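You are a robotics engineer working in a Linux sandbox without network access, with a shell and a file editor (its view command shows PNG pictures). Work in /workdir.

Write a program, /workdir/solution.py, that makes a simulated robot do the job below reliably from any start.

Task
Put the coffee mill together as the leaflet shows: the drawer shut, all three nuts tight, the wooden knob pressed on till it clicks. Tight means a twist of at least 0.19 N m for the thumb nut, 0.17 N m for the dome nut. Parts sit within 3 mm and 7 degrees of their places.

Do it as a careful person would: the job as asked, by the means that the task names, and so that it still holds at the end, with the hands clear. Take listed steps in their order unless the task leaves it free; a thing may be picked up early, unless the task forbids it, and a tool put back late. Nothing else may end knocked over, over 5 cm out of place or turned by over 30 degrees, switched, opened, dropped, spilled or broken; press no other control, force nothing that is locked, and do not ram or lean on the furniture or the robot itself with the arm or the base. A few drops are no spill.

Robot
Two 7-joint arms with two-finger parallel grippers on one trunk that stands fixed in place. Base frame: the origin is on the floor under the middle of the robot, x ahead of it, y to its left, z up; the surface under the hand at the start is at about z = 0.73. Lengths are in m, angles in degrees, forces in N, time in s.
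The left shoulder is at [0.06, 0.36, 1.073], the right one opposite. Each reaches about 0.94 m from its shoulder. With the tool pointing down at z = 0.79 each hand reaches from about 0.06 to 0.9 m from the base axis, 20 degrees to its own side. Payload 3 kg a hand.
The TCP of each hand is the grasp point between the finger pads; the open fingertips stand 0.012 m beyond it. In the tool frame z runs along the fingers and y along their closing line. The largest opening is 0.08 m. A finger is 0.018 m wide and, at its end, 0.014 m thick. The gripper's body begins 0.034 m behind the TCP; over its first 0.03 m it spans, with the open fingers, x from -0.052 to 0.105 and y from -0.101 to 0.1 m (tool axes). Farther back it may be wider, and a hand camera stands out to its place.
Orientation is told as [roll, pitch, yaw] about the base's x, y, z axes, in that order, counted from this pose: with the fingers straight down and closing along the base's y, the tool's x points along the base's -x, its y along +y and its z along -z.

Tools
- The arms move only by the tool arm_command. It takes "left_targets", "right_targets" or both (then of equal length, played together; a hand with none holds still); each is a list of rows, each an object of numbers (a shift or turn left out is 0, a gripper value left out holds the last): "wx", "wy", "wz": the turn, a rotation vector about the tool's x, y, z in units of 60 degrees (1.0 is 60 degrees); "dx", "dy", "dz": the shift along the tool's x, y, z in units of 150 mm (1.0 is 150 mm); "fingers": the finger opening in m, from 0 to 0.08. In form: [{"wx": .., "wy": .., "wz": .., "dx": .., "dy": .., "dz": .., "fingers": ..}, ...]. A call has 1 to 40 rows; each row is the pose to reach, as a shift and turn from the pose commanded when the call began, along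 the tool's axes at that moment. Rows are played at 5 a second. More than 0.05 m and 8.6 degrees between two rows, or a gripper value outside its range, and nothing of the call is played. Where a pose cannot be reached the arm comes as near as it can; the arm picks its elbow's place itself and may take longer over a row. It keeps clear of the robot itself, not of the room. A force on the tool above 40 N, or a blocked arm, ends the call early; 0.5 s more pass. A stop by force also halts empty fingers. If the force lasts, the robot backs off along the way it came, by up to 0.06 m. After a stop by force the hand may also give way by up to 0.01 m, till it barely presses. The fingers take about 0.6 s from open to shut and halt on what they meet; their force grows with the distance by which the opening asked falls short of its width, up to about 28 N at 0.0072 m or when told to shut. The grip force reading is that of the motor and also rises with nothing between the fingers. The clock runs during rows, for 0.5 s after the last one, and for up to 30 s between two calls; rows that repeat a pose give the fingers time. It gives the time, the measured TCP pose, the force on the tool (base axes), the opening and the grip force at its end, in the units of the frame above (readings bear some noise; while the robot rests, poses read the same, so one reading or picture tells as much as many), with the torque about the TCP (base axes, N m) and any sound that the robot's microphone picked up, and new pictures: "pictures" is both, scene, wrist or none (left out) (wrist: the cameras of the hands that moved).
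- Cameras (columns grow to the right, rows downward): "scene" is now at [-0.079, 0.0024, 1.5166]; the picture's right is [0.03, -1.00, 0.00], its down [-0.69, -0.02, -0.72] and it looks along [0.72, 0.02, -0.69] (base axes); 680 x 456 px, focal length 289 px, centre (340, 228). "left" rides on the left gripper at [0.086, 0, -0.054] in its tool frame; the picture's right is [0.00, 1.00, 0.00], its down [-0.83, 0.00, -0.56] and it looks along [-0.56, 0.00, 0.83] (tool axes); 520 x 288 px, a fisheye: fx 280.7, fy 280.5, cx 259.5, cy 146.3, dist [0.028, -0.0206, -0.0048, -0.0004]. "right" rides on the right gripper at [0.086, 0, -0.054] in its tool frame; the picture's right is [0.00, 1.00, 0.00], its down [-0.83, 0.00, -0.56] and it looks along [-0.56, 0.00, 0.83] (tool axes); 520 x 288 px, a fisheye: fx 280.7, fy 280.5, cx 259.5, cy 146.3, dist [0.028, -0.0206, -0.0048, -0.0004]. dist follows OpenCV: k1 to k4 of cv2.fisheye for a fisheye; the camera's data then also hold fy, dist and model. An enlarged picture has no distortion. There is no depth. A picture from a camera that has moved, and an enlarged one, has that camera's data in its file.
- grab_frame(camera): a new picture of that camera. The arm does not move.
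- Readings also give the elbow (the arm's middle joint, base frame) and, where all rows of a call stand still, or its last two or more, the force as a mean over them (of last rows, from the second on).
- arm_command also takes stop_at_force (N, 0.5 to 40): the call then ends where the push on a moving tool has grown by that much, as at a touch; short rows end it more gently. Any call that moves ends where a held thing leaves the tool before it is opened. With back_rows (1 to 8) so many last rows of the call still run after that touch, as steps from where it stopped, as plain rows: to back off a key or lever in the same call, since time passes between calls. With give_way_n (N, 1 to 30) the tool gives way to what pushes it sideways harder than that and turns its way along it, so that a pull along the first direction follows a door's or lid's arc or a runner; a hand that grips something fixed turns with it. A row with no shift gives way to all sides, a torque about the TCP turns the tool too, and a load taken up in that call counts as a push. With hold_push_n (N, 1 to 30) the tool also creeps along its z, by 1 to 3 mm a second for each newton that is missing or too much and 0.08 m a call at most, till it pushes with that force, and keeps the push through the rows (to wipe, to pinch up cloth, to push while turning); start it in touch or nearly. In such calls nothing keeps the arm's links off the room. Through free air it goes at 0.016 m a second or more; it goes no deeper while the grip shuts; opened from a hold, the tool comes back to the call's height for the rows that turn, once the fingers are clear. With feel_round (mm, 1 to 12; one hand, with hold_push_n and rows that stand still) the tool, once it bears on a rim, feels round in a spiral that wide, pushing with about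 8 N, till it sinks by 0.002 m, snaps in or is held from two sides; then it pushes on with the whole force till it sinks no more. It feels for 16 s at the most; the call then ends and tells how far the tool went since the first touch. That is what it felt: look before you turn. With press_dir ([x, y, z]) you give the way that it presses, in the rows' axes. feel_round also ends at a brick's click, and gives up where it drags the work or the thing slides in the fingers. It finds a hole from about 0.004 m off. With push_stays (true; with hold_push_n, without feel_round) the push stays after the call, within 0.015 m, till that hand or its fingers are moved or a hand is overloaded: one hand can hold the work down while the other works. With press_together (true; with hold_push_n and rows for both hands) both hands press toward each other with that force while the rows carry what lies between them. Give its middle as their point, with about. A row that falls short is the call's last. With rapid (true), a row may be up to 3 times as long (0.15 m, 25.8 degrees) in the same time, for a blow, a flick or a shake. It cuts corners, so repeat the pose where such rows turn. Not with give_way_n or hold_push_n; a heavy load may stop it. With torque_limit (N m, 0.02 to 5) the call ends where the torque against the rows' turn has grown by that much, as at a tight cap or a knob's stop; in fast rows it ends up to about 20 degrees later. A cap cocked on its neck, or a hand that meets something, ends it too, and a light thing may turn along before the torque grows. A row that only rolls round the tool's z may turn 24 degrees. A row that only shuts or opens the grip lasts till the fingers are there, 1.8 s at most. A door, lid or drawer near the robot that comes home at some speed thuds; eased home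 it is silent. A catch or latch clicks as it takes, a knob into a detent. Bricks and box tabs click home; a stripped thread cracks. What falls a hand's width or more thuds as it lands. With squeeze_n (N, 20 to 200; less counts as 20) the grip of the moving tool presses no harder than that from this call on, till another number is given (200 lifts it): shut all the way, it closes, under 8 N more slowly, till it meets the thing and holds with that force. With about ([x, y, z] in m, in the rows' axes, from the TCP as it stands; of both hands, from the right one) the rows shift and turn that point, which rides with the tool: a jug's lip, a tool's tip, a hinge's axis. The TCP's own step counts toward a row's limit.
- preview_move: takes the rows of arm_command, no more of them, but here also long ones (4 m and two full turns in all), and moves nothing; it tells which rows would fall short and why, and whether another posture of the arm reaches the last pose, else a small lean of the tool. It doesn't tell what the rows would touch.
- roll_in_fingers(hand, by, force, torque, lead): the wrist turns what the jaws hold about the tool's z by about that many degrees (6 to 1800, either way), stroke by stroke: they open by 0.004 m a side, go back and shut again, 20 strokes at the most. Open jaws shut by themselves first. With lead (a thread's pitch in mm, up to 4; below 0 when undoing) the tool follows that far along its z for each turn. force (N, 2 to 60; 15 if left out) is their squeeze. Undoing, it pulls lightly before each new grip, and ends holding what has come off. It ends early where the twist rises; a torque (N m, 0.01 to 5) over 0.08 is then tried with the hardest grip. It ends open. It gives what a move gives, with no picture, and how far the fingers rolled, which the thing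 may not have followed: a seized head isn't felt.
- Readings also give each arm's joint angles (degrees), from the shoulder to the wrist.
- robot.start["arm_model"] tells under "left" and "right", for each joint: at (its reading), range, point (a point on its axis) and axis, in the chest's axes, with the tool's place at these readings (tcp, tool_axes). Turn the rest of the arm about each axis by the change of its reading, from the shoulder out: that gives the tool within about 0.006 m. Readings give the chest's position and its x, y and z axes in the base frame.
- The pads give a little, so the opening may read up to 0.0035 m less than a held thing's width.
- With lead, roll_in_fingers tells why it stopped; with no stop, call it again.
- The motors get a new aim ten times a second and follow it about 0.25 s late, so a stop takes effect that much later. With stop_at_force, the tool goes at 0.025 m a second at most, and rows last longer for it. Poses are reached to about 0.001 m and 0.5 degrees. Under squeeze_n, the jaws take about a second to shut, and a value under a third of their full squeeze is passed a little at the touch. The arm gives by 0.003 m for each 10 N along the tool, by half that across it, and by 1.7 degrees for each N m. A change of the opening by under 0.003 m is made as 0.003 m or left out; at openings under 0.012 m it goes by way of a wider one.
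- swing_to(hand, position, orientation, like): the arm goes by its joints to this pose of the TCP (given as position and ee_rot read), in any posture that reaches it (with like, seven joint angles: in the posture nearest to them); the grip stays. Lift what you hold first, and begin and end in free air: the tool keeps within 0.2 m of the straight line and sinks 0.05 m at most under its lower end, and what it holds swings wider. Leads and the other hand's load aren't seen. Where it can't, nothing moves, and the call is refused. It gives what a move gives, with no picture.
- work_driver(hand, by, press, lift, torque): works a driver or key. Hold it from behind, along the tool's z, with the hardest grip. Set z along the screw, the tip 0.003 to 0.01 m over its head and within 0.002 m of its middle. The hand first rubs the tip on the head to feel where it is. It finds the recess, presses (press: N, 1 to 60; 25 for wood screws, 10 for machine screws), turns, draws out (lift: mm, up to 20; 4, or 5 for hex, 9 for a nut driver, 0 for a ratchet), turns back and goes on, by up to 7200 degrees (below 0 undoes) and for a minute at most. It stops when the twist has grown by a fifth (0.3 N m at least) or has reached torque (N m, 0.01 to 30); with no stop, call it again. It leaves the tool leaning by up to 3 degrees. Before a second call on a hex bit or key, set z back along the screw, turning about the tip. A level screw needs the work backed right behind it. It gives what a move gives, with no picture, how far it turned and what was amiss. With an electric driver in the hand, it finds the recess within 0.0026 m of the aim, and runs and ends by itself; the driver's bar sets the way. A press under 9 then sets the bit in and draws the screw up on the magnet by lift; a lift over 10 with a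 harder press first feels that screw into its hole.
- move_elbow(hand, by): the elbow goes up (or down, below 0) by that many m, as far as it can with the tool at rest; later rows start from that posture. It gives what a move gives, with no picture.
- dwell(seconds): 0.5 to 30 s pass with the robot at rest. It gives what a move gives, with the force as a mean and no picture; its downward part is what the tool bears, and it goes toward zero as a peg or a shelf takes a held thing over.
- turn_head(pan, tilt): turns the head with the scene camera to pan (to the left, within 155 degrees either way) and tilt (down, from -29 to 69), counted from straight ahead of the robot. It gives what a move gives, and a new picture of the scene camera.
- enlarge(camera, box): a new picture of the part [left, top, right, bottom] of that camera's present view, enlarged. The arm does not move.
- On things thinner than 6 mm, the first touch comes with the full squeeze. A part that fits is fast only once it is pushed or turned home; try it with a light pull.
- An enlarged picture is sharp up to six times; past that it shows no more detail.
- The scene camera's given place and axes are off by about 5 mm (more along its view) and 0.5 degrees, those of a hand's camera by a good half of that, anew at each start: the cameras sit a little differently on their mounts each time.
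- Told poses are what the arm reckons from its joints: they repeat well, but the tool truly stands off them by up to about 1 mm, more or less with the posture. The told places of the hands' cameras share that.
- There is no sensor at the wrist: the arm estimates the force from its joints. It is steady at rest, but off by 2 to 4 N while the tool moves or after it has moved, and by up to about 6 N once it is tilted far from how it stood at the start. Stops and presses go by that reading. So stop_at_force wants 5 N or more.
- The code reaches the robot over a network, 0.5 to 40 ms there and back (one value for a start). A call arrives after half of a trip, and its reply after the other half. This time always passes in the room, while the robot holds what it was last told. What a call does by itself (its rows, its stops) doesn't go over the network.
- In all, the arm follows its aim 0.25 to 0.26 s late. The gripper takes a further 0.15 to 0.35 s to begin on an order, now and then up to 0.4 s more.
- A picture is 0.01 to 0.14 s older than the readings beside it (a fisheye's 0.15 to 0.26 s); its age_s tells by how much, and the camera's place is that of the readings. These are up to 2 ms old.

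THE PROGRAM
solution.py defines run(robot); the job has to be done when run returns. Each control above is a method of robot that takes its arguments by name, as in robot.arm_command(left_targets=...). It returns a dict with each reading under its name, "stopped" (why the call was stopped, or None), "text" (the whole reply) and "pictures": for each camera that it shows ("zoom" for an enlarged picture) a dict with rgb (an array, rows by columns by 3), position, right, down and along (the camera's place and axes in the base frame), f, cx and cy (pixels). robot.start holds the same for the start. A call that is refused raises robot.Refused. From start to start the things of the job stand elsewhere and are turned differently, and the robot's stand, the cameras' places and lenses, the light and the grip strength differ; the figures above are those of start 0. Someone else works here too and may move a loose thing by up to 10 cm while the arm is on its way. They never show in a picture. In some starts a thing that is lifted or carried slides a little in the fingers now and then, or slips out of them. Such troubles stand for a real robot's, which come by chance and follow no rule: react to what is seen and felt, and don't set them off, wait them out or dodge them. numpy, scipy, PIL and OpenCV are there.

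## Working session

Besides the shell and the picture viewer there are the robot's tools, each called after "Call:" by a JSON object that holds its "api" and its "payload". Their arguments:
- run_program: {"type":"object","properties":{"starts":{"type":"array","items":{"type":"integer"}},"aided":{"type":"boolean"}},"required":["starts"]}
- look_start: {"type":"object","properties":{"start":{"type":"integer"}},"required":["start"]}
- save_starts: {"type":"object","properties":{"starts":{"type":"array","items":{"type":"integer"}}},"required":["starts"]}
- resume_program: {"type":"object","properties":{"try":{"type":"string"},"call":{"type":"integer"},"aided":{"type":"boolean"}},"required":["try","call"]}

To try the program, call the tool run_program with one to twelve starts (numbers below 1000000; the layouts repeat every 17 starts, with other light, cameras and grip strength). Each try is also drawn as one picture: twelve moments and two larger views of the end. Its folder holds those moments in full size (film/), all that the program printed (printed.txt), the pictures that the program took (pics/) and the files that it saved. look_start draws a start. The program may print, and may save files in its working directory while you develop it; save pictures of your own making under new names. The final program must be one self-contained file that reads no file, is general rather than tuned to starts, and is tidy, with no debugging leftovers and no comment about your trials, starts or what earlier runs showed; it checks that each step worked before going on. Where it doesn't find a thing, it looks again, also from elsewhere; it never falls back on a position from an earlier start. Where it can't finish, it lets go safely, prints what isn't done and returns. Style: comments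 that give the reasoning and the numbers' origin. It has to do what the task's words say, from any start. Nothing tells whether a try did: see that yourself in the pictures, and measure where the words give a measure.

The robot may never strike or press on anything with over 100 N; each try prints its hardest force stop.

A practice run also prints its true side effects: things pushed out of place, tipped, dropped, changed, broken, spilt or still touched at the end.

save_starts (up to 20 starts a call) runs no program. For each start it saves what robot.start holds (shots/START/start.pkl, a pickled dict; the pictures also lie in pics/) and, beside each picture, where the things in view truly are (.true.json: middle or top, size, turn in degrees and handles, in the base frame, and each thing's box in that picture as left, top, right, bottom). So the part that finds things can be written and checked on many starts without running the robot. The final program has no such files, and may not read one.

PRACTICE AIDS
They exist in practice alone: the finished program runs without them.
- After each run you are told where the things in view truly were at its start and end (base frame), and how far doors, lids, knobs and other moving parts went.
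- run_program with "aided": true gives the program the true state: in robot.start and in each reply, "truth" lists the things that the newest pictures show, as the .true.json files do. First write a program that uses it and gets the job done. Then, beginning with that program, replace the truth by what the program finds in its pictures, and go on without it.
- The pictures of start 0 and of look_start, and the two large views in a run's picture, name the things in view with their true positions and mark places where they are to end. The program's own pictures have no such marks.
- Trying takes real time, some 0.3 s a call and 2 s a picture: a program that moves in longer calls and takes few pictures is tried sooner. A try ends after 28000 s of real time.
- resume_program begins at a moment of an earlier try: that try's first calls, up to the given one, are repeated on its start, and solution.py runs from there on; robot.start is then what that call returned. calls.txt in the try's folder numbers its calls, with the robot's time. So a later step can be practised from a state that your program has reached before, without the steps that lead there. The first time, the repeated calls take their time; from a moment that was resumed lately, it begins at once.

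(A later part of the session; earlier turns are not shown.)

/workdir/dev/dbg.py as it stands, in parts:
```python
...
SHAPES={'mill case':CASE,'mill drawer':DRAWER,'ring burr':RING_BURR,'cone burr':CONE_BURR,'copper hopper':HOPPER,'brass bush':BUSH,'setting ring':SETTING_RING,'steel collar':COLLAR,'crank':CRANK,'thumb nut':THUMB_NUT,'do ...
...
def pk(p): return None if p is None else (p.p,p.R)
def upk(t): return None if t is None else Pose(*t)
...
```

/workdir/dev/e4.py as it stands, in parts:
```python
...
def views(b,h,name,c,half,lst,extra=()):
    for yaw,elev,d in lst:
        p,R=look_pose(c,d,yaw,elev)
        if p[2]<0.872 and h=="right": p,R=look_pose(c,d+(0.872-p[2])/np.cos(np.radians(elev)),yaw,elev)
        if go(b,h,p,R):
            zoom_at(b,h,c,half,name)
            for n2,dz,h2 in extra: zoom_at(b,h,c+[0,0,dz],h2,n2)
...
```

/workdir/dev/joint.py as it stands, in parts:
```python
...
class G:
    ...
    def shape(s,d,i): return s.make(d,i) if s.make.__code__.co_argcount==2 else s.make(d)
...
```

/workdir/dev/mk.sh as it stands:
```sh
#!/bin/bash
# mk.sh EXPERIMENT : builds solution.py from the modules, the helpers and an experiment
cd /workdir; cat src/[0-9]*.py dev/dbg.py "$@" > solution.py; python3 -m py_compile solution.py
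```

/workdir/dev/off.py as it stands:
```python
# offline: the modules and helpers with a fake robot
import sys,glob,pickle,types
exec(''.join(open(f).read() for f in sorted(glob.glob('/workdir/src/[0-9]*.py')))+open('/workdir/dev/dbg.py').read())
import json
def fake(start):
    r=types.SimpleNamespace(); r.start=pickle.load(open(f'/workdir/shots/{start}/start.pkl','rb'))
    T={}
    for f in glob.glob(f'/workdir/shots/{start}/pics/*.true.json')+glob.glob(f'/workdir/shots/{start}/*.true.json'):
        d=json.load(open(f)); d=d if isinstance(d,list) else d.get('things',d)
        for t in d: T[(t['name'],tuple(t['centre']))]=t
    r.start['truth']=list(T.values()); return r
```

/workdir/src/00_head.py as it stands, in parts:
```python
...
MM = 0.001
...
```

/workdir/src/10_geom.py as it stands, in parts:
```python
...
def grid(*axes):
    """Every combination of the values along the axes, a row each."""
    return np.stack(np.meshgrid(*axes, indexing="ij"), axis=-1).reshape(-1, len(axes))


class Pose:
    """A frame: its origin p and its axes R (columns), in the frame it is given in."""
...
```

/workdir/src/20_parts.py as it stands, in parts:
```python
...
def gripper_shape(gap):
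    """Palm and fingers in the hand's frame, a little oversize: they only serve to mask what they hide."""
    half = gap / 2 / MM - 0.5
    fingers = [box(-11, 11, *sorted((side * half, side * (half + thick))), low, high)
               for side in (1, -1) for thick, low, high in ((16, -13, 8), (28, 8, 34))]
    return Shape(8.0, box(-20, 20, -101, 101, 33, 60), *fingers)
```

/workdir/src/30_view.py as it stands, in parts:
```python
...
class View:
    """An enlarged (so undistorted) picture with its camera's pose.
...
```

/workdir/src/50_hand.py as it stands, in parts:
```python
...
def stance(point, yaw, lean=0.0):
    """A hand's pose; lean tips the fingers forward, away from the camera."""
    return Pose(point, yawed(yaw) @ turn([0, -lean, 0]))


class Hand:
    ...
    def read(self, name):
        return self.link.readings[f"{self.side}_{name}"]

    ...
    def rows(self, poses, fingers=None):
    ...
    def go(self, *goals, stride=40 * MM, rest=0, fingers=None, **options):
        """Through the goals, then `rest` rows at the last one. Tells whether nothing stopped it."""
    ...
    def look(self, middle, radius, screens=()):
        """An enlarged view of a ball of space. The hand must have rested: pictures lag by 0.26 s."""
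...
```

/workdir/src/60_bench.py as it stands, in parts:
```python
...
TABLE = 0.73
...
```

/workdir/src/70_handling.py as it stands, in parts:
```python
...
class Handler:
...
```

```bash
cd /workdir; cat > dev/x14.py <<'E'
def run(robot):
    J=Handler(robot); out=[]; t0=time.time(); T={}
    def note():
        for t in J.link.readings.get('truth',[]): T[(t['name'],tuple(t['centre']))]=t
    note()
    for tag,mk in (('A',lambda s:stance([.65,.2*s,1.05],0,-10)),('B',lambda s:stance([.72,.26*s,1.03],-70*s,-14))):
        for h in J.hands:
            s=h.outward; h.go(mk(s),rest=4); note()
        for h in J.hands:
            s=h.outward; vs=[]
            for x,y in grid([.63,.85],[.1,.32]):
                v=h.look(np.array([x,y*s,TABLE+.01]),.145); vs.append((v.rgb,pk(v.camera),v.f,v.centre))
            note()
            out.append((tag,h.side,pk(h.pose),pk(h.eye),h.gap,vs))
    pickle.dump((out,list(T.values())),open('survey.pkl','wb')); print(len(T),time.time()-t0,J.link.readings['clock'])
E
dev/mk.sh dev/x14.py
```

```text
(no output)
```

Call:
{"api": "run_program", "payload": {"starts": [0,1,2,3,4,5,6,7,8], "aided": true}}

```text
start 0: the program ran to its end; ended at 11 s after 20 calls; force stops 0; side effects: none; picture: runs/025_start0/film.png
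truly, at the start (base frame, m): mill case middle [0.783, -0.041, 0.78], turned -117.0 degrees; mill drawer middle [0.632, 0.194, 0.753], turned -83.0 degrees; ring burr middle [0.616, -0.068, 0.742], turned -84.0 degrees; cone burr middle [0.604, -0.199, 0.787], turned -89.0 degrees; copper hopper middle [0.818, 0.169, 0.753], turned -71.0 degrees; brass bush middle [0.634, -0.135, 0.736], turned -117.0 degrees; setting ring middle [0.693, -0.293, 0.734], turned -83.0 degrees; steel collar middle [0.605, -0.297, 0.735], turned -72.0 degrees; crank middle [0.747, -0.256, 0.743], turned -93.0 degrees; thumb nut middle [0.596, 0.309, 0.741], turned -80.0 degrees; thumb nut middle [0.763, 0.297, 0.741], turned -89.0 degrees; dome nut middle [0.779, -0.36, 0.741], turned -83.0 degrees; wooden knob middle [0.927, -0.17, 0.75], turned -80.0 degrees
truly, at the end (base frame, m): mill case middle [0.783, -0.041, 0.78], turned -117.0 degrees; mill drawer middle [0.632, 0.194, 0.753], turned -83.0 degrees; ring burr middle [0.616, -0.068, 0.742], turned -84.0 degrees; cone burr middle [0.604, -0.199, 0.787], turned -89.0 degrees; copper hopper middle [0.818, 0.169, 0.753], turned -71.0 degrees; brass bush middle [0.634, -0.135, 0.736], turned -117.0 degrees; setting ring middle [0.693, -0.293, 0.734], turned -83.0 degrees; steel collar middle [0.605, -0.297, 0.735], turned -72.0 degrees; crank middle [0.747, -0.256, 0.743], turned -93.0 degrees; thumb nut middle [0.596, 0.309, 0.741], turned -80.0 degrees; thumb nut middle [0.763, 0.297, 0.741], turned -89.0 degrees; dome nut middle [0.779, -0.36, 0.741], turned -83.0 degrees; wooden knob middle [0.927, -0.17, 0.75], turned -80.0 degrees; black plug middle [0.778, 0.486, 0.736], turned -90.0 degrees; black lead middle [0.656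, 0.534, 0.732]; black plug middle [0.778, 0.582, 0.736], turned -90.0 degrees
16 18.565691232681274 10.8

start 1: the program ran to its end; ended at 11 s after 20 calls; force stops 0; side effects: none; picture: runs/025_start1/film.png
truly, at the start (base frame, m): mill case middle [0.773, -0.035, 0.78], turned -112.0 degrees; mill drawer middle [0.639, 0.166, 0.753], turned -93.0 degrees; ring burr middle [0.591, -0.078, 0.742], turned -87.0 degrees; cone burr middle [0.586, -0.162, 0.787], turned -127.0 degrees; copper hopper middle [0.811, 0.218, 0.753], turned -69.0 degrees; brass bush middle [0.701, -0.209, 0.736], turned -74.0 degrees; setting ring middle [0.701, -0.263, 0.734], turned -90.0 degrees; steel collar middle [0.743, -0.332, 0.735], turned -84.0 degrees; crank middle [0.777, -0.215, 0.743], turned -65.0 degrees; thumb nut middle [0.62, 0.338, 0.741], turned -102.0 degrees; thumb nut middle [0.636, 0.284, 0.741], turned -59.0 degrees; dome nut middle [0.912, -0.351, 0.741], turned -126.0 degrees; wooden knob middle [0.878, -0.272, 0.75], turned -129.0 degrees
truly, at the end (base frame, m): mill case middle [0.773, -0.035, 0.78], turned -112.0 degrees; mill drawer middle [0.639, 0.166, 0.753], turned -93.0 degrees; ring burr middle [0.591, -0.078, 0.742], turned -87.0 degrees; cone burr middle [0.586, -0.162, 0.787], turned -127.0 degrees; copper hopper middle [0.811, 0.218, 0.753], turned -69.0 degrees; brass bush middle [0.701, -0.209, 0.736], turned -74.0 degrees; setting ring middle [0.701, -0.263, 0.734], turned -90.0 degrees; steel collar middle [0.743, -0.332, 0.735], turned -84.0 degrees; crank middle [0.777, -0.215, 0.743], turned -65.0 degrees; thumb nut middle [0.62, 0.338, 0.741], turned -102.0 degrees; thumb nut middle [0.636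, 0.284, 0.741], turned -59.0 degrees; dome nut middle [0.912, -0.351, 0.741], turned -126.0 degrees; wooden knob middle [0.878, -0.272, 0.75], turned -129.0 degrees; black plug middle [0.778, 0.486, 0.736], turned -90.0 degrees; black lead middle [0.656, 0.534, 0.732]; black plug middle [0.777, 0.582, 0.736], turned -90.0 degrees
16 19.63829755783081 11.3

start 2: the program ran to its end; ended at 11 s after 20 calls; force stops 0; side effects: none; picture: runs/025_start2/film.png
truly, at the start (base frame, m): mill case middle [0.823, -0.011, 0.78], turned -86.0 degrees; mill drawer middle [0.637, 0.117, 0.753], turned -79.0 degrees; ring burr middle [0.576, -0.057, 0.742], turned -88.0 degrees; cone burr middle [0.649, -0.253, 0.787], turned -98.0 degrees; copper hopper middle [0.818, 0.242, 0.753], turned -80.0 degrees; brass bush middle [0.69, -0.189, 0.736], turned -71.0 degrees; setting ring middle [0.704, -0.278, 0.734], turned -89.0 degrees; steel collar middle [0.598, -0.255, 0.735], turned -53.0 degrees; crank middle [0.777, -0.171, 0.743], turned -74.0 degrees; thumb nut middle [0.6, 0.258, 0.741], turned -124.0 degrees; thumb nut middle [0.704, 0.345, 0.741], turned -55.0 degrees; dome nut middle [0.753, -0.319, 0.741], turned -81.0 degrees; wooden knob middle [0.804, -0.276, 0.75], turned -77.0 degrees
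truly, at the end (base frame, m): mill case middle [0.823, -0.011, 0.78], turned -86.0 degrees; mill drawer middle [0.637, 0.117, 0.753], turned -79.0 degrees; ring burr middle [0.576, -0.057, 0.742], turned -88.0 degrees; cone burr middle [0.649, -0.253, 0.787], turned -98.0 degrees; copper hopper middle [0.818, 0.242, 0.753], turned -80.0 degrees; brass bush middle [0.69, -0.189, 0.736], turned -71.0 degrees; setting ring middle [0.704, -0.278, 0.734], turned -89.0 degrees; steel collar middle [0.598, -0.255, 0.735], turned -53.0 degrees; crank middle [0.777, -0.171, 0.743], turned -74.0 degrees; thumb nut middle [0.6, 0.258, 0.741], turned -124.0 degrees; thumb nut middle [0.704, 0.345, 0.741], turned -55.0 degrees; dome nut middle [0.753, -0.319, 0.741], turned -81.0 degrees; wooden knob middle [0.804, -0.276, 0.75], turned -77.0 degrees; black plug middle [0.778, 0.486, 0.736], turned -90.0 degrees; black lead middle [0.656, 0.534, 0.732]; leaflet middle [1.035, -0.066, 0.863], turned -90.0 degrees
17 19.953413724899292 10.9

start 3: the program ran to its end; ended at 11 s after 20 calls; force stops 0; side effects: none; picture: runs/025_start3/film.png
truly, at the start (base frame, m): mill case middle [0.776, -0.028, 0.78], turned -107.0 degrees; mill drawer middle [0.671, 0.177, 0.753], turned -86.0 degrees; ring burr middle [0.633, -0.186, 0.742], turned -76.0 degrees; cone burr middle [0.599, -0.295, 0.787], turned -102.0 degrees; copper hopper middle [0.821, 0.211, 0.753], turned -76.0 degrees; brass bush middle [0.711, -0.175, 0.736], turned -94.0 degrees; setting ring middle [0.71, -0.275, 0.734], turned -95.0 degrees; steel collar middle [0.565, -0.221, 0.735], turned -122.0 degrees; crank middle [0.795, -0.213, 0.743], turned -94.0 degrees; thumb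 nut middle [0.613, 0.286, 0.741], turned -89.0 degrees; thumb nut middle [0.702, 0.339, 0.741], turned -82.0 degrees; dome nut middle [0.773, -0.402, 0.741], turned -115.0 degrees; wooden knob middle [0.887, -0.171, 0.75], turned -86.0 degrees; leaflet middle [1.019, 0.025, 0.863], turned -92.0 degrees; black plug middle [0.778, 0.486, 0.736], turned -90.0 degrees
truly, at the end (base frame, m): mill case middle [0.776, -0.028, 0.78], turned -107.0 degrees; mill drawer middle [0.671, 0.177, 0.753], turned -86.0 degrees; ring burr middle [0.633, -0.186, 0.742], turned -76.0 degrees; cone burr middle [0.599, -0.295, 0.787], turned -102.0 degrees; copper hopper middle [0.821, 0.211, 0.753], turned -76.0 degrees; brass bush middle [0.711, -0.175, 0.736], turned -94.0 degrees; setting ring middle [0.71, -0.275, 0.734], turned -95.0 degrees; steel collar middle [0.565, -0.221, 0.735], turned -122.0 degrees; crank middle [0.795, -0.213, 0.743], turned -94.0 degrees; thumb nut middle [0.613, 0.286, 0.741], turned -89.0 degrees; thumb nut middle [0.702, 0.339, 0.741], turned -82.0 degrees; dome nut middle [0.773, -0.402, 0.741], turned -115.0 degrees; wooden knob middle [0.887, -0.171, 0.75], turned -86.0 degrees; black plug middle [0.778, 0.486, 0.736], turned -90.0 degrees; black lead middle [0.656, 0.534, 0.732]; leaflet middle [1.019, 0.025, 0.863], turned -92.0 degrees
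16 19.49931049346924 10.8

start 4: the program ran to its end; ended at 11 s after 20 calls; force stops 0; side effects: none; picture: runs/025_start4/film.png
truly, at the start (base frame, m): mill case middle [0.766, 0.008, 0.78], turned -91.0 degrees; mill drawer middle [0.655, 0.194, 0.753], turned -76.0 degrees; ring burr middle [0.608, -0.154, 0.742], turned -98.0 degrees; cone burr middle [0.579, -0.23, 0.787], turned -82.0 degrees; copper hopper middle [0.841, 0.193, 0.753], turned -93.0 degrees; brass bush middle [0.727, -0.205, 0.736], turned -94.0 degrees; setting ring middle [0.649, -0.245, 0.734], turned -61.0 degrees; steel collar middle [0.654, -0.304, 0.735], turned -111.0 degrees; crank middle [0.801, -0.217, 0.743], turned -100.0 degrees; thumb nut middle [0.621, 0.303, 0.741], turned -60.0 degrees; thumb nut middle [0.772, 0.319, 0.741], turned -68.0 degrees; dome nut middle [0.819, -0.354, 0.741], turned -96.0 degrees; wooden knob middle [0.741, -0.132, 0.75], turned -121.0 degrees
truly, at the end (base frame, m): mill case middle [0.766, 0.008, 0.78], turned -91.0 degrees; mill drawer middle [0.655, 0.194, 0.753], turned -76.0 degrees; ring burr middle [0.608, -0.154, 0.742], turned -98.0 degrees; cone burr middle [0.579, -0.23, 0.787], turned -82.0 degrees; copper hopper middle [0.841, 0.193, 0.753], turned -93.0 degrees; brass bush middle [0.727, -0.205, 0.736], turned -94.0 degrees; setting ring middle [0.649, -0.245, 0.734], turned -61.0 degrees; steel collar middle [0.654, -0.304, 0.735], turned -111.0 degrees; crank middle [0.801, -0.217, 0.743], turned -100.0 degrees; thumb nut middle [0.621, 0.303, 0.741], turned -60.0 degrees; thumb nut middle [0.772, 0.319, 0.741], turned -68.0 degrees; dome nut middle [0.819, -0.354, 0.741], turned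 -96.0 degrees; wooden knob middle [0.741, -0.132, 0.75], turned -121.0 degrees; black plug middle [0.778, 0.486, 0.736], turned -90.0 degrees; black lead middle [0.656, 0.534, 0.732]; leaflet middle [1.077, -0.116, 0.863], turned -100.0 degrees
17 20.076308012008667 10.7

start 5: the program ran to its end; ended at 11 s after 20 calls; force stops 0; side effects: none; picture: runs/025_start5/film.png
truly, at the start (base frame, m): mill case middle [0.775, -0.037, 0.78], turned -120.0 degrees; mill drawer middle [0.642, 0.166, 0.753], turned -96.0 degrees; ring burr middle [0.607, -0.11, 0.742], turned -57.0 degrees; cone burr middle [0.587, -0.228, 0.787], turned -87.0 degrees; copper hopper middle [0.824, 0.18, 0.753], turned -92.0 degrees; brass bush middle [0.687, -0.174, 0.736], turned -111.0 degrees; setting ring middle [0.692, -0.291, 0.734], turned -79.0 degrees; steel collar middle [0.64, -0.321, 0.735], turned -129.0 degrees; crank middle [0.803, -0.218, 0.743], turned -105.0 degrees; thumb nut middle [0.633, 0.284, 0.741], turned -103.0 degrees; thumb nut middle [0.687, 0.282, 0.741], turned -97.0 degrees; dome nut middle [0.775, -0.326, 0.741], turned -82.0 degrees; wooden knob middle [0.895, -0.26, 0.75], turned -68.0 degrees
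truly, at the end (base frame, m): mill case middle [0.775, -0.037, 0.78], turned -120.0 degrees; mill drawer middle [0.642, 0.166, 0.753], turned -96.0 degrees; ring burr middle [0.607, -0.11, 0.742], turned -57.0 degrees; cone burr middle [0.587, -0.228, 0.787], turned -87.0 degrees; copper hopper middle [0.824, 0.18, 0.753], turned -92.0 degrees; brass bush middle [0.687, -0.174, 0.736], turned -111.0 degrees; setting ring middle [0.692, -0.291, 0.734], turned -79.0 degrees; steel collar middle [0.64, -0.321, 0.735], turned -129.0 degrees; crank middle [0.803, -0.218, 0.743], turned -105.0 degrees; thumb nut middle [0.633, 0.284, 0.741], turned -103.0 degrees; thumb nut middle [0.687, 0.282, 0.741], turned -97.0 degrees; dome nut middle [0.775, -0.326, 0.741], turned -82.0 degrees; wooden knob middle [0.895, -0.26, 0.75], turned -68.0 degrees; black plug middle [0.778, 0.486, 0.736], turned -90.0 degrees; black lead middle [0.656, 0.534, 0.732]; leaflet middle [1.015, -0.012, 0.863], turned -90.0 degrees
17 20.023366689682007 11.1

start 6: the program ran to its end; ended at 12 s after 20 calls; force stops 0; side effects: none; picture: runs/025_start6/film.png
truly, at the start (base frame, m): mill case middle [0.765, -0.021, 0.78], turned -109.0 degrees; mill drawer middle [0.655, 0.171, 0.753], turned -73.0 degrees; ring burr middle [0.637, -0.182, 0.742], turned -108.0 degrees; cone burr middle [0.606, -0.284, 0.787], turned -123.0 degrees; copper hopper middle [0.882, 0.216, 0.753], turned -80.0 degrees; brass bush middle [0.623, -0.059, 0.736], turned -59.0 degrees; setting ring middle [0.734, -0.316, 0.734], turned -90.0 degrees; steel collar middle [0.69, -0.331, 0.735], turned -119.0 degrees; crank middle [0.818, -0.215, 0.743], turned -91.0 degrees; thumb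 nut middle [0.675, 0.346, 0.741], turned -87.0 degrees; thumb nut middle [0.783, 0.164, 0.741], turned -91.0 degrees; dome nut middle [0.821, -0.304, 0.741], turned -79.0 degrees; wooden knob middle [0.759, -0.243, 0.75], turned -78.0 degrees
truly, at the end (base frame, m): mill case middle [0.765, -0.021, 0.78], turned -109.0 degrees; mill drawer middle [0.655, 0.171, 0.753], turned -73.0 degrees; ring burr middle [0.637, -0.182, 0.742], turned -108.0 degrees; cone burr middle [0.606, -0.284, 0.787], turned -123.0 degrees; copper hopper middle [0.882, 0.216, 0.753], turned -80.0 degrees; brass bush middle [0.623, -0.059, 0.736], turned -59.0 degrees; setting ring middle [0.734, -0.316, 0.734], turned -90.0 degrees; steel collar middle [0.69, -0.331, 0.735], turned -119.0 degrees; crank middle [0.818, -0.215, 0.743], turned -91.0 degrees; thumb nut middle [0.675, 0.346, 0.741], turned -87.0 degrees; thumb nut middle [0.783, 0.164, 0.741], turned -91.0 degrees; dome nut middle [0.821, -0.304, 0.741], turned -79.0 degrees; wooden knob middle [0.759, -0.243, 0.75], turned -78.0 degrees; black plug middle [0.778, 0.486, 0.736], turned -90.0 degrees; black lead middle [0.656, 0.534, 0.732]; leaflet middle [1.062, -0.127, 0.863], turned -102.0 degrees
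17 20.17013931274414 11.6

start 7: the program ran to its end; ended at 12 s after 20 calls; force stops 0; side effects: none; picture: runs/025_start7/film.png
truly, at the start (base frame, m): mill case middle [0.764, -0.041, 0.78], turned -94.0 degrees; mill drawer middle [0.637, 0.182, 0.753], turned -74.0 degrees; ring burr middle [0.59, -0.17, 0.742], turned -77.0 degrees; cone burr middle [0.634, -0.272, 0.787], turned -57.0 degrees; copper hopper middle [0.81, 0.231, 0.753], turned -76.0 degrees; brass bush middle [0.817, -0.179, 0.736], turned -76.0 degrees; setting ring middle [0.705, -0.242, 0.734], turned -95.0 degrees; steel collar middle [0.658, -0.217, 0.735], turned -87.0 degrees; crank middle [0.768, -0.272, 0.743], turned -77.0 degrees; thumb nut middle [0.585, 0.298, 0.741], turned -74.0 degrees; thumb nut middle [0.632, 0.296, 0.741], turned -103.0 degrees; dome nut middle [0.852, -0.327, 0.741], turned -55.0 degrees; wooden knob middle [0.879, -0.27, 0.75], turned -99.0 degrees
truly, at the end (base frame, m): mill case middle [0.764, -0.041, 0.78], turned -94.0 degrees; mill drawer middle [0.637, 0.182, 0.753], turned -74.0 degrees; ring burr middle [0.59, -0.17, 0.742], turned -77.0 degrees; cone burr middle [0.634, -0.272, 0.787], turned -57.0 degrees; copper hopper middle [0.81, 0.231, 0.753], turned -76.0 degrees; brass bush middle [0.817, -0.179, 0.736], turned -76.0 degrees; setting ring middle [0.705, -0.242, 0.734], turned -95.0 degrees; steel collar middle [0.658, -0.217, 0.735], turned -87.0 degrees; crank middle [0.768, -0.272, 0.743], turned -77.0 degrees; thumb nut middle [0.585, 0.298, 0.741], turned -74.0 degrees; thumb nut middle [0.632, 0.296, 0.741], turned -103.0 degrees; dome nut middle [0.852, -0.327, 0.741], turned -55.0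 degrees; wooden knob middle [0.879, -0.27, 0.75], turned -99.0 degrees; black plug middle [0.778, 0.486, 0.736], turned -90.0 degrees; black lead middle [0.656, 0.534, 0.732]; leaflet middle [1.056, 0.078, 0.863], turned -75.0 degrees
16 21.228381395339966 11.5

start 8: the program ran to its end; ended at 12 s after 20 calls; force stops 0; side effects: none; picture: runs/025_start8/film.png
truly, at the start (base frame, m): mill case middle [0.773, -0.038, 0.78], turned -119.0 degrees; mill drawer middle [0.645, 0.192, 0.753], turned -73.0 degrees; ring burr middle [0.577, -0.094, 0.742], turned -96.0 degrees; cone burr middle [0.601, -0.308, 0.787], turned -106.0 degrees; copper hopper middle [0.823, 0.252, 0.753], turned -86.0 degrees; brass bush middle [0.754, -0.226, 0.736], turned -117.0 degrees; setting ring middle [0.661, -0.27, 0.734], turned -102.0 degrees; steel collar middle [0.681, -0.343, 0.735], turned -64.0 degrees; crank middle [0.809, -0.252, 0.743], turned -79.0 degrees; thumb nut middle [0.657, 0.346, 0.741], turned -114.0 degrees; thumb nut middle [0.735, 0.322, 0.741], turned -107.0 degrees; dome nut middle [0.853, -0.345, 0.741], turned -69.0 degrees; wooden knob middle [0.899, -0.19, 0.75], turned -116.0 degrees
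truly, at the end (base frame, m): mill case middle [0.773, -0.038, 0.78], turned -119.0 degrees; mill drawer middle [0.645, 0.192, 0.753], turned -73.0 degrees; ring burr middle [0.577, -0.094, 0.742], turned -96.0 degrees; cone burr middle [0.601, -0.308, 0.787], turned -106.0 degrees; copper hopper middle [0.823, 0.252, 0.753], turned -86.0 degrees; brass bush middle [0.754, -0.226, 0.736], turned -117.0 degrees; setting ring middle [0.661, -0.27, 0.734], turned -102.0 degrees; steel collar middle [0.681, -0.343, 0.735], turned -64.0 degrees; crank middle [0.809, -0.252, 0.743], turned -79.0 degrees; thumb nut middle [0.657, 0.346, 0.741], turned -114.0 degrees; thumb nut middle [0.735, 0.322, 0.741], turned -107.0 degrees; dome nut middle [0.853, -0.345, 0.741], turned -69.0 degrees; wooden knob middle [0.899, -0.19, 0.75], turned -116.0 degrees; black plug middle [0.778, 0.486, 0.736], turned -90.0 degrees; black lead middle [0.656, 0.534, 0.732]; black plug middle [0.777, 0.582, 0.736], turned -90.0 degrees
16 19.717368602752686 11.9
```

```bash
cd /workdir; ls -lt --time-style=full-iso runs/*/survey.pkl
```

```text
-rw-r--r-- 1 agent agent 12987049 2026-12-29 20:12:01.042009416 +0000 runs/025_start8/survey.pkl
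-rw-r--r-- 1 agent agent 12987207 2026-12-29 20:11:51.662009073 +0000 runs/025_start4/survey.pkl
-rw-r--r-- 1 agent agent 12987207 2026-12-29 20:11:51.518009068 +0000 runs/025_start2/survey.pkl
-rw-r--r-- 1 agent agent 12987049 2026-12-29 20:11:51.138009054 +0000 runs/025_start1/survey.pkl
-rw-r--r-- 1 agent agent 12987046 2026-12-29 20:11:50.494009031 +0000 runs/025_start7/survey.pkl
-rw-r--r-- 1 agent agent 12987207 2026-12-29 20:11:39.374008624 +0000 runs/025_start5/survey.pkl
-rw-r--r-- 1 agent agent 12987207 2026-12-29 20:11:39.371853700 +0000 runs/025_start6/survey.pkl
-rw-r--r-- 1 agent agent 12987046 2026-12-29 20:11:38.710008600 +0000 runs/025_start3/survey.pkl
-rw-r--r-- 1 agent agent 12987049 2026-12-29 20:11:37.834008568 +0000 runs/025_start0/survey.pkl
```

Call:
{"api": "run_program", "payload": {"starts": [9,10,11,12,13,14,15,16], "aided": true}}

```text
start 9: the program ran to its end; ended at 11 s after 20 calls; force stops 0; side effects: none; picture: runs/026_start9/film.png
truly, at the start (base frame, m): mill case middle [0.755, -0.054, 0.78], turned -75.0 degrees; mill drawer middle [0.651, 0.183, 0.753], turned -85.0 degrees; ring burr middle [0.607, -0.204, 0.742], turned -91.0 degrees; cone burr middle [0.621, -0.291, 0.787], turned -94.0 degrees; copper hopper middle [0.823, 0.173, 0.753], turned -63.0 degrees; brass bush middle [0.631, -0.11, 0.736], turned -114.0 degrees; setting ring middle [0.702, -0.181, 0.734], turned -77.0 degrees; steel collar middle [0.744, -0.297, 0.735], turned -81.0 degrees; crank middle [0.803, -0.242, 0.743], turned -82.0 degrees; thumb nut middle [0.646, 0.352, 0.741], turned -87.0 degrees; thumb nut middle [0.762, 0.302, 0.741], turned -100.0 degrees; dome nut middle [0.762, -0.342, 0.741], turned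 -71.0 degrees; wooden knob middle [0.873, -0.184, 0.75], turned -56.0 degrees
truly, at the end (base frame, m): mill case middle [0.755, -0.054, 0.78], turned -75.0 degrees; mill drawer middle [0.651, 0.183, 0.753], turned -85.0 degrees; ring burr middle [0.607, -0.204, 0.742], turned -91.0 degrees; cone burr middle [0.621, -0.291, 0.787], turned -94.0 degrees; copper hopper middle [0.823, 0.173, 0.753], turned -63.0 degrees; brass bush middle [0.631, -0.11, 0.736], turned -114.0 degrees; setting ring middle [0.702, -0.181, 0.734], turned -77.0 degrees; steel collar middle [0.744, -0.297, 0.735], turned -81.0 degrees; crank middle [0.803, -0.242, 0.743], turned -82.0 degrees; thumb nut middle [0.646, 0.352, 0.741], turned -87.0 degrees; thumb nut middle [0.762, 0.302, 0.741], turned -100.0 degrees; dome nut middle [0.762, -0.342, 0.741], turned -71.0 degrees; wooden knob middle [0.873, -0.184, 0.75], turned -56.0 degrees; black plug middle [0.778, 0.486, 0.736], turned -90.0 degrees; black lead middle [0.656, 0.534, 0.732]; leaflet middle [1.04, 0.045, 0.863], turned -88.0 degrees
16 17.316820859909058 10.6

start 10: the program ran to its end; ended at 12 s after 20 calls; force stops 0; side effects: none; picture: runs/026_start10/film.png
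truly, at the start (base frame, m): mill case middle [0.783, -0.021, 0.78], turned -60.0 degrees; mill drawer middle [0.634, 0.161, 0.753], turned -87.0 degrees; ring burr middle [0.585, -0.147, 0.742], turned -80.0 degrees; cone burr middle [0.629, -0.306, 0.787], turned -62.0 degrees; copper hopper middle [0.846, 0.23, 0.753], turned -78.0 degrees; brass bush middle [0.697, -0.199, 0.736], turned -72.0 degrees; setting ring middle [0.609, -0.238, 0.734], turned -121.0 degrees; steel collar middle [0.692, -0.379, 0.735], turned -81.0 degrees; crank middle [0.811, -0.232, 0.743], turned -85.0 degrees; thumb nut middle [0.747, 0.304, 0.741], turned -107.0 degrees; thumb nut middle [0.753, 0.229, 0.741], turned -121.0 degrees; dome nut middle [0.765, -0.326, 0.741], turned -87.0 degrees; wooden knob middle [0.758, -0.248, 0.75], turned -76.0 degrees
truly, at the end (base frame, m): mill case middle [0.783, -0.021, 0.78], turned -60.0 degrees; mill drawer middle [0.634, 0.161, 0.753], turned -87.0 degrees; ring burr middle [0.585, -0.147, 0.742], turned -80.0 degrees; cone burr middle [0.629, -0.306, 0.787], turned -62.0 degrees; copper hopper middle [0.846, 0.23, 0.753], turned -78.0 degrees; brass bush middle [0.697, -0.199, 0.736], turned -72.0 degrees; setting ring middle [0.609, -0.238, 0.734], turned -121.0 degrees; steel collar middle [0.692, -0.379, 0.735], turned -81.0 degrees; crank middle [0.811, -0.232, 0.743], turned -85.0 degrees; thumb nut middle [0.747, 0.304, 0.741], turned -107.0 degrees; thumb nut middle [0.753, 0.229, 0.741], turned -121.0 degrees; dome nut middle [0.765, -0.326, 0.741], turned -87.0 degrees; wooden knob middle [0.758, -0.248, 0.75], turned -76.0 degrees; black plug middle [0.778, 0.486, 0.736], turned -90.0 degrees; leaflet middle [1.004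, -0.119, 0.863], turned -90.0 degrees; black lead middle [0.656, 0.534, 0.732]
16 18.748799085617065 11.3

start 11: the program ran to its end; ended at 11 s after 20 calls; force stops 0; side effects: none; picture: runs/026_start11/film.png
truly, at the start (base frame, m): mill case middle [0.769, -0.039, 0.78], turned -80.0 degrees; mill drawer middle [0.652, 0.134, 0.753], turned -98.0 degrees; ring burr middle [0.586, -0.2, 0.742], turned -98.0 degrees; cone burr middle [0.586, -0.268, 0.787], turned -117.0 degrees; copper hopper middle [0.82, 0.176, 0.753], turned -84.0 degrees; brass bush middle [0.671, -0.171, 0.736], turned -54.0 degrees; setting ring middle [0.587, -0.126, 0.734], turned -89.0 degrees; steel collar middle [0.736, -0.339, 0.735], turned -74.0 degrees; crank middle [0.785, -0.2, 0.743], turned -75.0 degrees; thumb nut middle [0.622, 0.34, 0.741], turned -118.0 degrees; thumb nut middle [0.726, 0.244, 0.741], turned -109.0 degrees; dome nut middle [0.858, -0.316, 0.741], turned -63.0 degrees; wooden knob middle [0.849, -0.263, 0.75], turned -61.0 degrees; black plug middle [0.778, 0.486, 0.736], turned -90.0 degrees; black lead middle [0.656, 0.534, 0.732]
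truly, at the end (base frame, m): mill case middle [0.769, -0.039, 0.78], turned -80.0 degrees; mill drawer middle [0.652, 0.134, 0.753], turned -98.0 degrees; ring burr middle [0.586, -0.2, 0.742], turned -98.0 degrees; cone burr middle [0.586, -0.268, 0.787], turned -117.0 degrees; copper hopper middle [0.82, 0.176, 0.753], turned -84.0 degrees; brass bush middle [0.671, -0.171, 0.736], turned -54.0 degrees; setting ring middle [0.587, -0.126, 0.734], turned -89.0 degrees; steel collar middle [0.736, -0.339, 0.735], turned -74.0 degrees; crank middle [0.785, -0.2, 0.743], turned -75.0 degrees; thumb nut middle [0.622, 0.34, 0.741], turned -118.0 degrees; thumb nut middle [0.726, 0.244, 0.741], turned -109.0 degrees; dome nut middle [0.858, -0.316, 0.741], turned -63.0 degrees; wooden knob middle [0.849, -0.263, 0.75], turned -61.0 degrees; black plug middle [0.778, 0.486, 0.736], turned -90.0 degrees; black lead middle [0.656, 0.534, 0.732]; black plug middle [0.777, 0.582, 0.736], turned -90.0 degrees
16 18.74203324317932 11.0

start 12: the program ran to its end; ended at 11 s after 20 calls; force stops 0; side effects: none; picture: runs/026_start12/film.png
truly, at the start (base frame, m): mill case middle [0.773, -0.026, 0.78], turned -87.0 degrees; mill drawer middle [0.636, 0.144, 0.753], turned -77.0 degrees; ring burr middle [0.584, -0.113, 0.742], turned -103.0 degrees; cone burr middle [0.623, -0.258, 0.787], turned -102.0 degrees; copper hopper middle [0.808, 0.236, 0.753], turned -80.0 degrees; brass bush middle [0.821, -0.134, 0.736], turned -98.0 degrees; setting ring middle [0.635, -0.183, 0.734], turned -89.0 degrees; steel collar middle [0.7, -0.311, 0.735], turned -73.0 degrees; crank middle [0.88, -0.117, 0.743], turned -90.0 degrees; thumb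 nut middle [0.703, 0.359, 0.741], turned -129.0 degrees; thumb nut middle [0.694, 0.279, 0.741], turned -88.0 degrees; dome nut middle [0.806, -0.259, 0.741], turned -113.0 degrees; wooden knob middle [0.796, -0.191, 0.75], turned -88.0 degrees
truly, at the end (base frame, m): mill case middle [0.773, -0.026, 0.78], turned -87.0 degrees; mill drawer middle [0.636, 0.144, 0.753], turned -77.0 degrees; ring burr middle [0.584, -0.113, 0.742], turned -103.0 degrees; cone burr middle [0.623, -0.258, 0.787], turned -102.0 degrees; copper hopper middle [0.808, 0.236, 0.753], turned -80.0 degrees; brass bush middle [0.821, -0.134, 0.736], turned -98.0 degrees; setting ring middle [0.635, -0.183, 0.734], turned -89.0 degrees; steel collar middle [0.7, -0.311, 0.735], turned -73.0 degrees; crank middle [0.88, -0.117, 0.743], turned -90.0 degrees; thumb nut middle [0.703, 0.359, 0.741], turned -129.0 degrees; thumb nut middle [0.694, 0.279, 0.741], turned -88.0 degrees; dome nut middle [0.806, -0.259, 0.741], turned -113.0 degrees; wooden knob middle [0.796, -0.191, 0.75], turned -88.0 degrees; black plug middle [0.778, 0.486, 0.736], turned -90.0 degrees; black lead middle [0.656, 0.534, 0.732]; leaflet middle [1.06, -0.089, 0.863], turned -77.0 degrees
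17 17.633809328079224 10.9

start 13: the program ran to its end; ended at 11 s after 20 calls; force stops 0; side effects: none; picture: runs/026_start13/film.png
truly, at the start (base frame, m): mill case middle [0.743, -0.024, 0.78], turned -76.0 degrees; mill drawer middle [0.672, 0.19, 0.753], turned -82.0 degrees; ring burr middle [0.587, -0.15, 0.742], turned -115.0 degrees; cone burr middle [0.621, -0.281, 0.787], turned -82.0 degrees; copper hopper middle [0.868, 0.214, 0.753], turned -68.0 degrees; brass bush middle [0.712, -0.143, 0.736], turned -88.0 degrees; setting ring middle [0.678, -0.215, 0.734], turned -99.0 degrees; steel collar middle [0.731, -0.311, 0.735], turned -107.0 degrees; crank middle [0.765, -0.22, 0.743], turned -82.0 degrees; thumb nut middle [0.756, 0.329, 0.741], turned -104.0 degrees; thumb nut middle [0.618, 0.31, 0.741], turned -109.0 degrees; dome nut middle [0.691, -0.384, 0.741], turned -103.0 degrees; wooden knob middle [0.875, -0.109, 0.75], turned -56.0 degrees
truly, at the end (base frame, m): mill case middle [0.743, -0.024, 0.78], turned -76.0 degrees; mill drawer middle [0.672, 0.19, 0.753], turned -82.0 degrees; ring burr middle [0.587, -0.15, 0.742], turned -115.0 degrees; cone burr middle [0.621, -0.281, 0.787], turned -82.0 degrees; copper hopper middle [0.868, 0.214, 0.753], turned -68.0 degrees; brass bush middle [0.712, -0.143, 0.736], turned -88.0 degrees; setting ring middle [0.678, -0.215, 0.734], turned -99.0 degrees; steel collar middle [0.731, -0.311, 0.735], turned -107.0 degrees; crank middle [0.765, -0.22, 0.743], turned -82.0 degrees; thumb nut middle [0.756, 0.329, 0.741], turned -104.0 degrees; thumb nut middle [0.618, 0.31, 0.741], turned -109.0 degrees; dome nut middle [0.691, -0.384, 0.741], turned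 -103.0 degrees; wooden knob middle [0.875, -0.109, 0.75], turned -56.0 degrees; black plug middle [0.778, 0.486, 0.736], turned -90.0 degrees; black lead middle [0.656, 0.534, 0.732]; black plug middle [0.777, 0.582, 0.736], turned -90.0 degrees
16 18.122703790664673 11.2

start 14: the program ran to its end; ended at 11 s after 20 calls; force stops 0; side effects: none; picture: runs/026_start14/film.png
truly, at the start (base frame, m): mill case middle [0.769, -0.036, 0.78], turned -91.0 degrees; mill drawer middle [0.649, 0.132, 0.753], turned -101.0 degrees; ring burr middle [0.576, -0.108, 0.742], turned -92.0 degrees; cone burr middle [0.584, -0.201, 0.787], turned -80.0 degrees; copper hopper middle [0.801, 0.168, 0.753], turned -101.0 degrees; brass bush middle [0.679, -0.159, 0.736], turned -69.0 degrees; setting ring middle [0.684, -0.24, 0.734], turned -81.0 degrees; steel collar middle [0.672, -0.311, 0.735], turned -115.0 degrees; crank middle [0.788, -0.251, 0.743], turned -92.0 degrees; thumb nut middle [0.764, 0.296, 0.741], turned -77.0 degrees; thumb nut middle [0.68, 0.29, 0.741], turned -60.0 degrees; dome nut middle [0.848, -0.349, 0.741], turned -64.0 degrees; wooden knob middle [0.868, -0.148, 0.75], turned -74.0 degrees
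truly, at the end (base frame, m): mill case middle [0.769, -0.036, 0.78], turned -91.0 degrees; mill drawer middle [0.649, 0.132, 0.753], turned -101.0 degrees; ring burr middle [0.576, -0.108, 0.742], turned -92.0 degrees; cone burr middle [0.584, -0.201, 0.787], turned -80.0 degrees; copper hopper middle [0.801, 0.168, 0.753], turned -101.0 degrees; brass bush middle [0.679, -0.159, 0.736], turned -69.0 degrees; setting ring middle [0.684, -0.24, 0.734], turned -81.0 degrees; steel collar middle [0.672, -0.311, 0.735], turned -115.0 degrees; crank middle [0.788, -0.251, 0.743], turned -92.0 degrees; thumb nut middle [0.764, 0.296, 0.741], turned -77.0 degrees; thumb nut middle [0.68, 0.29, 0.741], turned -60.0 degrees; dome nut middle [0.848, -0.349, 0.741], turned -64.0 degrees; wooden knob middle [0.868, -0.148, 0.75], turned -74.0 degrees; black plug middle [0.778, 0.486, 0.736], turned -90.0 degrees; black lead middle [0.656, 0.534, 0.732]; black plug middle [0.778, 0.582, 0.736], turned -90.0 degrees
16 18.254724264144897 10.9

start 15: the program ran to its end; ended at 11 s after 20 calls; force stops 0; side effects: none; picture: runs/026_start15/film.png
truly, at the start (base frame, m): mill case middle [0.785, 0.012, 0.78], turned -89.0 degrees; mill drawer middle [0.661, 0.169, 0.753], turned -92.0 degrees; ring burr middle [0.631, -0.159, 0.742], turned -71.0 degrees; cone burr middle [0.645, -0.338, 0.787], turned -79.0 degrees; copper hopper middle [0.833, 0.21, 0.753], turned -97.0 degrees; brass bush middle [0.759, -0.093, 0.736], turned -109.0 degrees; setting ring middle [0.713, -0.262, 0.734], turned -68.0 degrees; steel collar middle [0.722, -0.352, 0.735], turned -103.0 degrees; crank middle [0.792, -0.224, 0.743], turned -114.0 degrees;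 thumb nut middle [0.606, 0.298, 0.741], turned -95.0 degrees; thumb nut middle [0.698, 0.326, 0.741], turned -65.0 degrees; dome nut middle [0.795, -0.338, 0.741], turned -121.0 degrees; wooden knob middle [0.902, -0.199, 0.75], turned -71.0 degrees
truly, at the end (base frame, m): mill case middle [0.785, 0.012, 0.78], turned -89.0 degrees; mill drawer middle [0.661, 0.169, 0.753], turned -92.0 degrees; ring burr middle [0.631, -0.159, 0.742], turned -71.0 degrees; cone burr middle [0.645, -0.338, 0.787], turned -79.0 degrees; copper hopper middle [0.833, 0.21, 0.753], turned -97.0 degrees; brass bush middle [0.759, -0.093, 0.736], turned -109.0 degrees; setting ring middle [0.713, -0.262, 0.734], turned -68.0 degrees; steel collar middle [0.722, -0.352, 0.735], turned -103.0 degrees; crank middle [0.792, -0.224, 0.743], turned -114.0 degrees; thumb nut middle [0.606, 0.298, 0.741], turned -95.0 degrees; thumb nut middle [0.698, 0.326, 0.741], turned -65.0 degrees; dome nut middle [0.795, -0.338, 0.741], turned -121.0 degrees; wooden knob middle [0.902, -0.199, 0.75], turned -71.0 degrees; black plug middle [0.778, 0.486, 0.736], turned -90.0 degrees; black lead middle [0.656, 0.534, 0.732]; leaflet middle [1.053, 0.061, 0.863], turned -91.0 degrees
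16 17.476746559143066 10.9

start 16: the program ran to its end; ended at 11 s after 20 calls; force stops 0; side effects: none; picture: runs/026_start16/film.png
truly, at the start (base frame, m): mill case middle [0.768, -0.005, 0.78], turned -90.0 degrees; mill drawer middle [0.711, 0.191, 0.753], turned -82.0 degrees; ring burr middle [0.628, -0.095, 0.742], turned -61.0 degrees; cone burr middle [0.639, -0.28, 0.787], turned -88.0 degrees; copper hopper middle [0.852, 0.197, 0.753], turned -86.0 degrees; brass bush middle [0.703, -0.162, 0.736], turned -82.0 degrees; setting ring middle [0.594, -0.18, 0.734], turned -115.0 degrees; steel collar middle [0.783, -0.316, 0.735], turned -85.0 degrees; crank middle [0.795, -0.218, 0.743], turned -102.0 degrees; thumb nut middle [0.586, 0.224, 0.741], turned -76.0 degrees; thumb nut middle [0.707, 0.342, 0.741], turned -80.0 degrees; dome nut middle [0.847, -0.325, 0.741], turned -92.0 degrees; wooden knob middle [0.857, -0.254, 0.75], turned -116.0 degrees
truly, at the end (base frame, m): mill case middle [0.768, -0.005, 0.78], turned -90.0 degrees; mill drawer middle [0.711, 0.191, 0.753], turned -82.0 degrees; ring burr middle [0.628, -0.095, 0.742], turned -61.0 degrees; cone burr middle [0.639, -0.28, 0.787], turned -88.0 degrees; copper hopper middle [0.852, 0.197, 0.753], turned -86.0 degrees; brass bush middle [0.703, -0.162, 0.736], turned -82.0 degrees; setting ring middle [0.594, -0.18, 0.734], turned -115.0 degrees; steel collar middle [0.783, -0.316, 0.735], turned -85.0 degrees; crank middle [0.795, -0.218, 0.743], turned -102.0 degrees; thumb nut middle [0.586, 0.224, 0.741], turned -76.0 degrees; thumb nut middle [0.707, 0.342, 0.741], turned -80.0 degrees; dome nut middle [0.847, -0.325, 0.741], turned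 -92.0 degrees; wooden knob middle [0.857, -0.254, 0.75], turned -116.0 degrees; black plug middle [0.778, 0.486, 0.736], turned -90.0 degrees; leaflet middle [1.009, -0.131, 0.863], turned -93.0 degrees; black lead middle [0.656, 0.534, 0.732]
16 17.823066473007202 11.1
```

```bash
cd /workdir; cat > dev/s1.py <<'E'
exec(open('/workdir/dev/off.py').read())
def load(s):
    f=glob.glob(f'/workdir/runs/02[56]_start{s}/survey.pkl')[0]
    out,T=pickle.load(open(f,'rb')); res={}
    for tag,side,pose,eye,gap,vs in out:
        hp=upk(pose)
        res[tag,side]=[View(dict(rgb=r,f=f,cx=c[0],cy=c[1]),upk(cam),[(gripper_shape(gap),hp)]) for r,cam,f,c in vs]
    return res,[t for t in T if t['name'] in SHAPES]
def mosaic(views,low,high,step=0.5*MM):
    eye=views[0].camera.p; f=(eye[2]-TABLE)/step
    camera=Pose(eye,np.array([[0,-1,0],[-1,0,0],[0,0,-1.]]).T)
    size=np.round((np.array(high)-low)[::-1]/step).astype(int)
    centre=(np.array(high)-eye[:2])[::-1]/step
    rgb=np.zeros((size[1],size[0],3),np.float32); w=np.zeros((size[1],size[0],1),np.float32)
    K=lambda f,c:np.array([[f,0,c[0]-.5],[0,f,c[1]-.5],[0,0,1]])
    for v in views:
        H=K(f,centre)@camera.R.T@v.camera.R@np.linalg.inv(K(v.f,v.centre))
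        h_,w_=v.rgb.shape[:2]
        a=np.minimum(*np.meshgrid(np.minimum(np.arange(w_),np.arange(w_)[::-1]),np.minimum(np.arange(h_),np.arange(h_)[::-1]))).astype(np.float32)**2
        a=cv2.warpPerspective(a,H,tuple(size))[...,None]
        rgb+=a*cv2.warpPerspective(v.rgb,H,tuple(size),borderMode=cv2.BORDER_REPLICATE); w+=a
    return View(dict(rgb=(rgb/np.maximum(w,1e-6)).astype(np.uint8),f=f,cx=centre[0],cy=centre[1]),camera,views[0].screens)
if __name__=='__main__':
    res,T=load(int(sys.argv[1])); rows=[]
    for tag in 'AB':
        ims=[mosaic(res[tag,side],lo,hi).rgb for side,lo,hi in (('left',(.5,-.06),(1.0,.46)),('right',(.5,-.46),(1.0,.06)))]
        rows.append(np.hstack(ims))
    im=np.vstack(rows); cv2.imwrite('pics/a.png',cv2.resize(im,None,fx=.7,fy=.7,interpolation=cv2.INTER_AREA)[...,::-1])
E
python3 dev/s1.py 0
```

```text
(no output)
```

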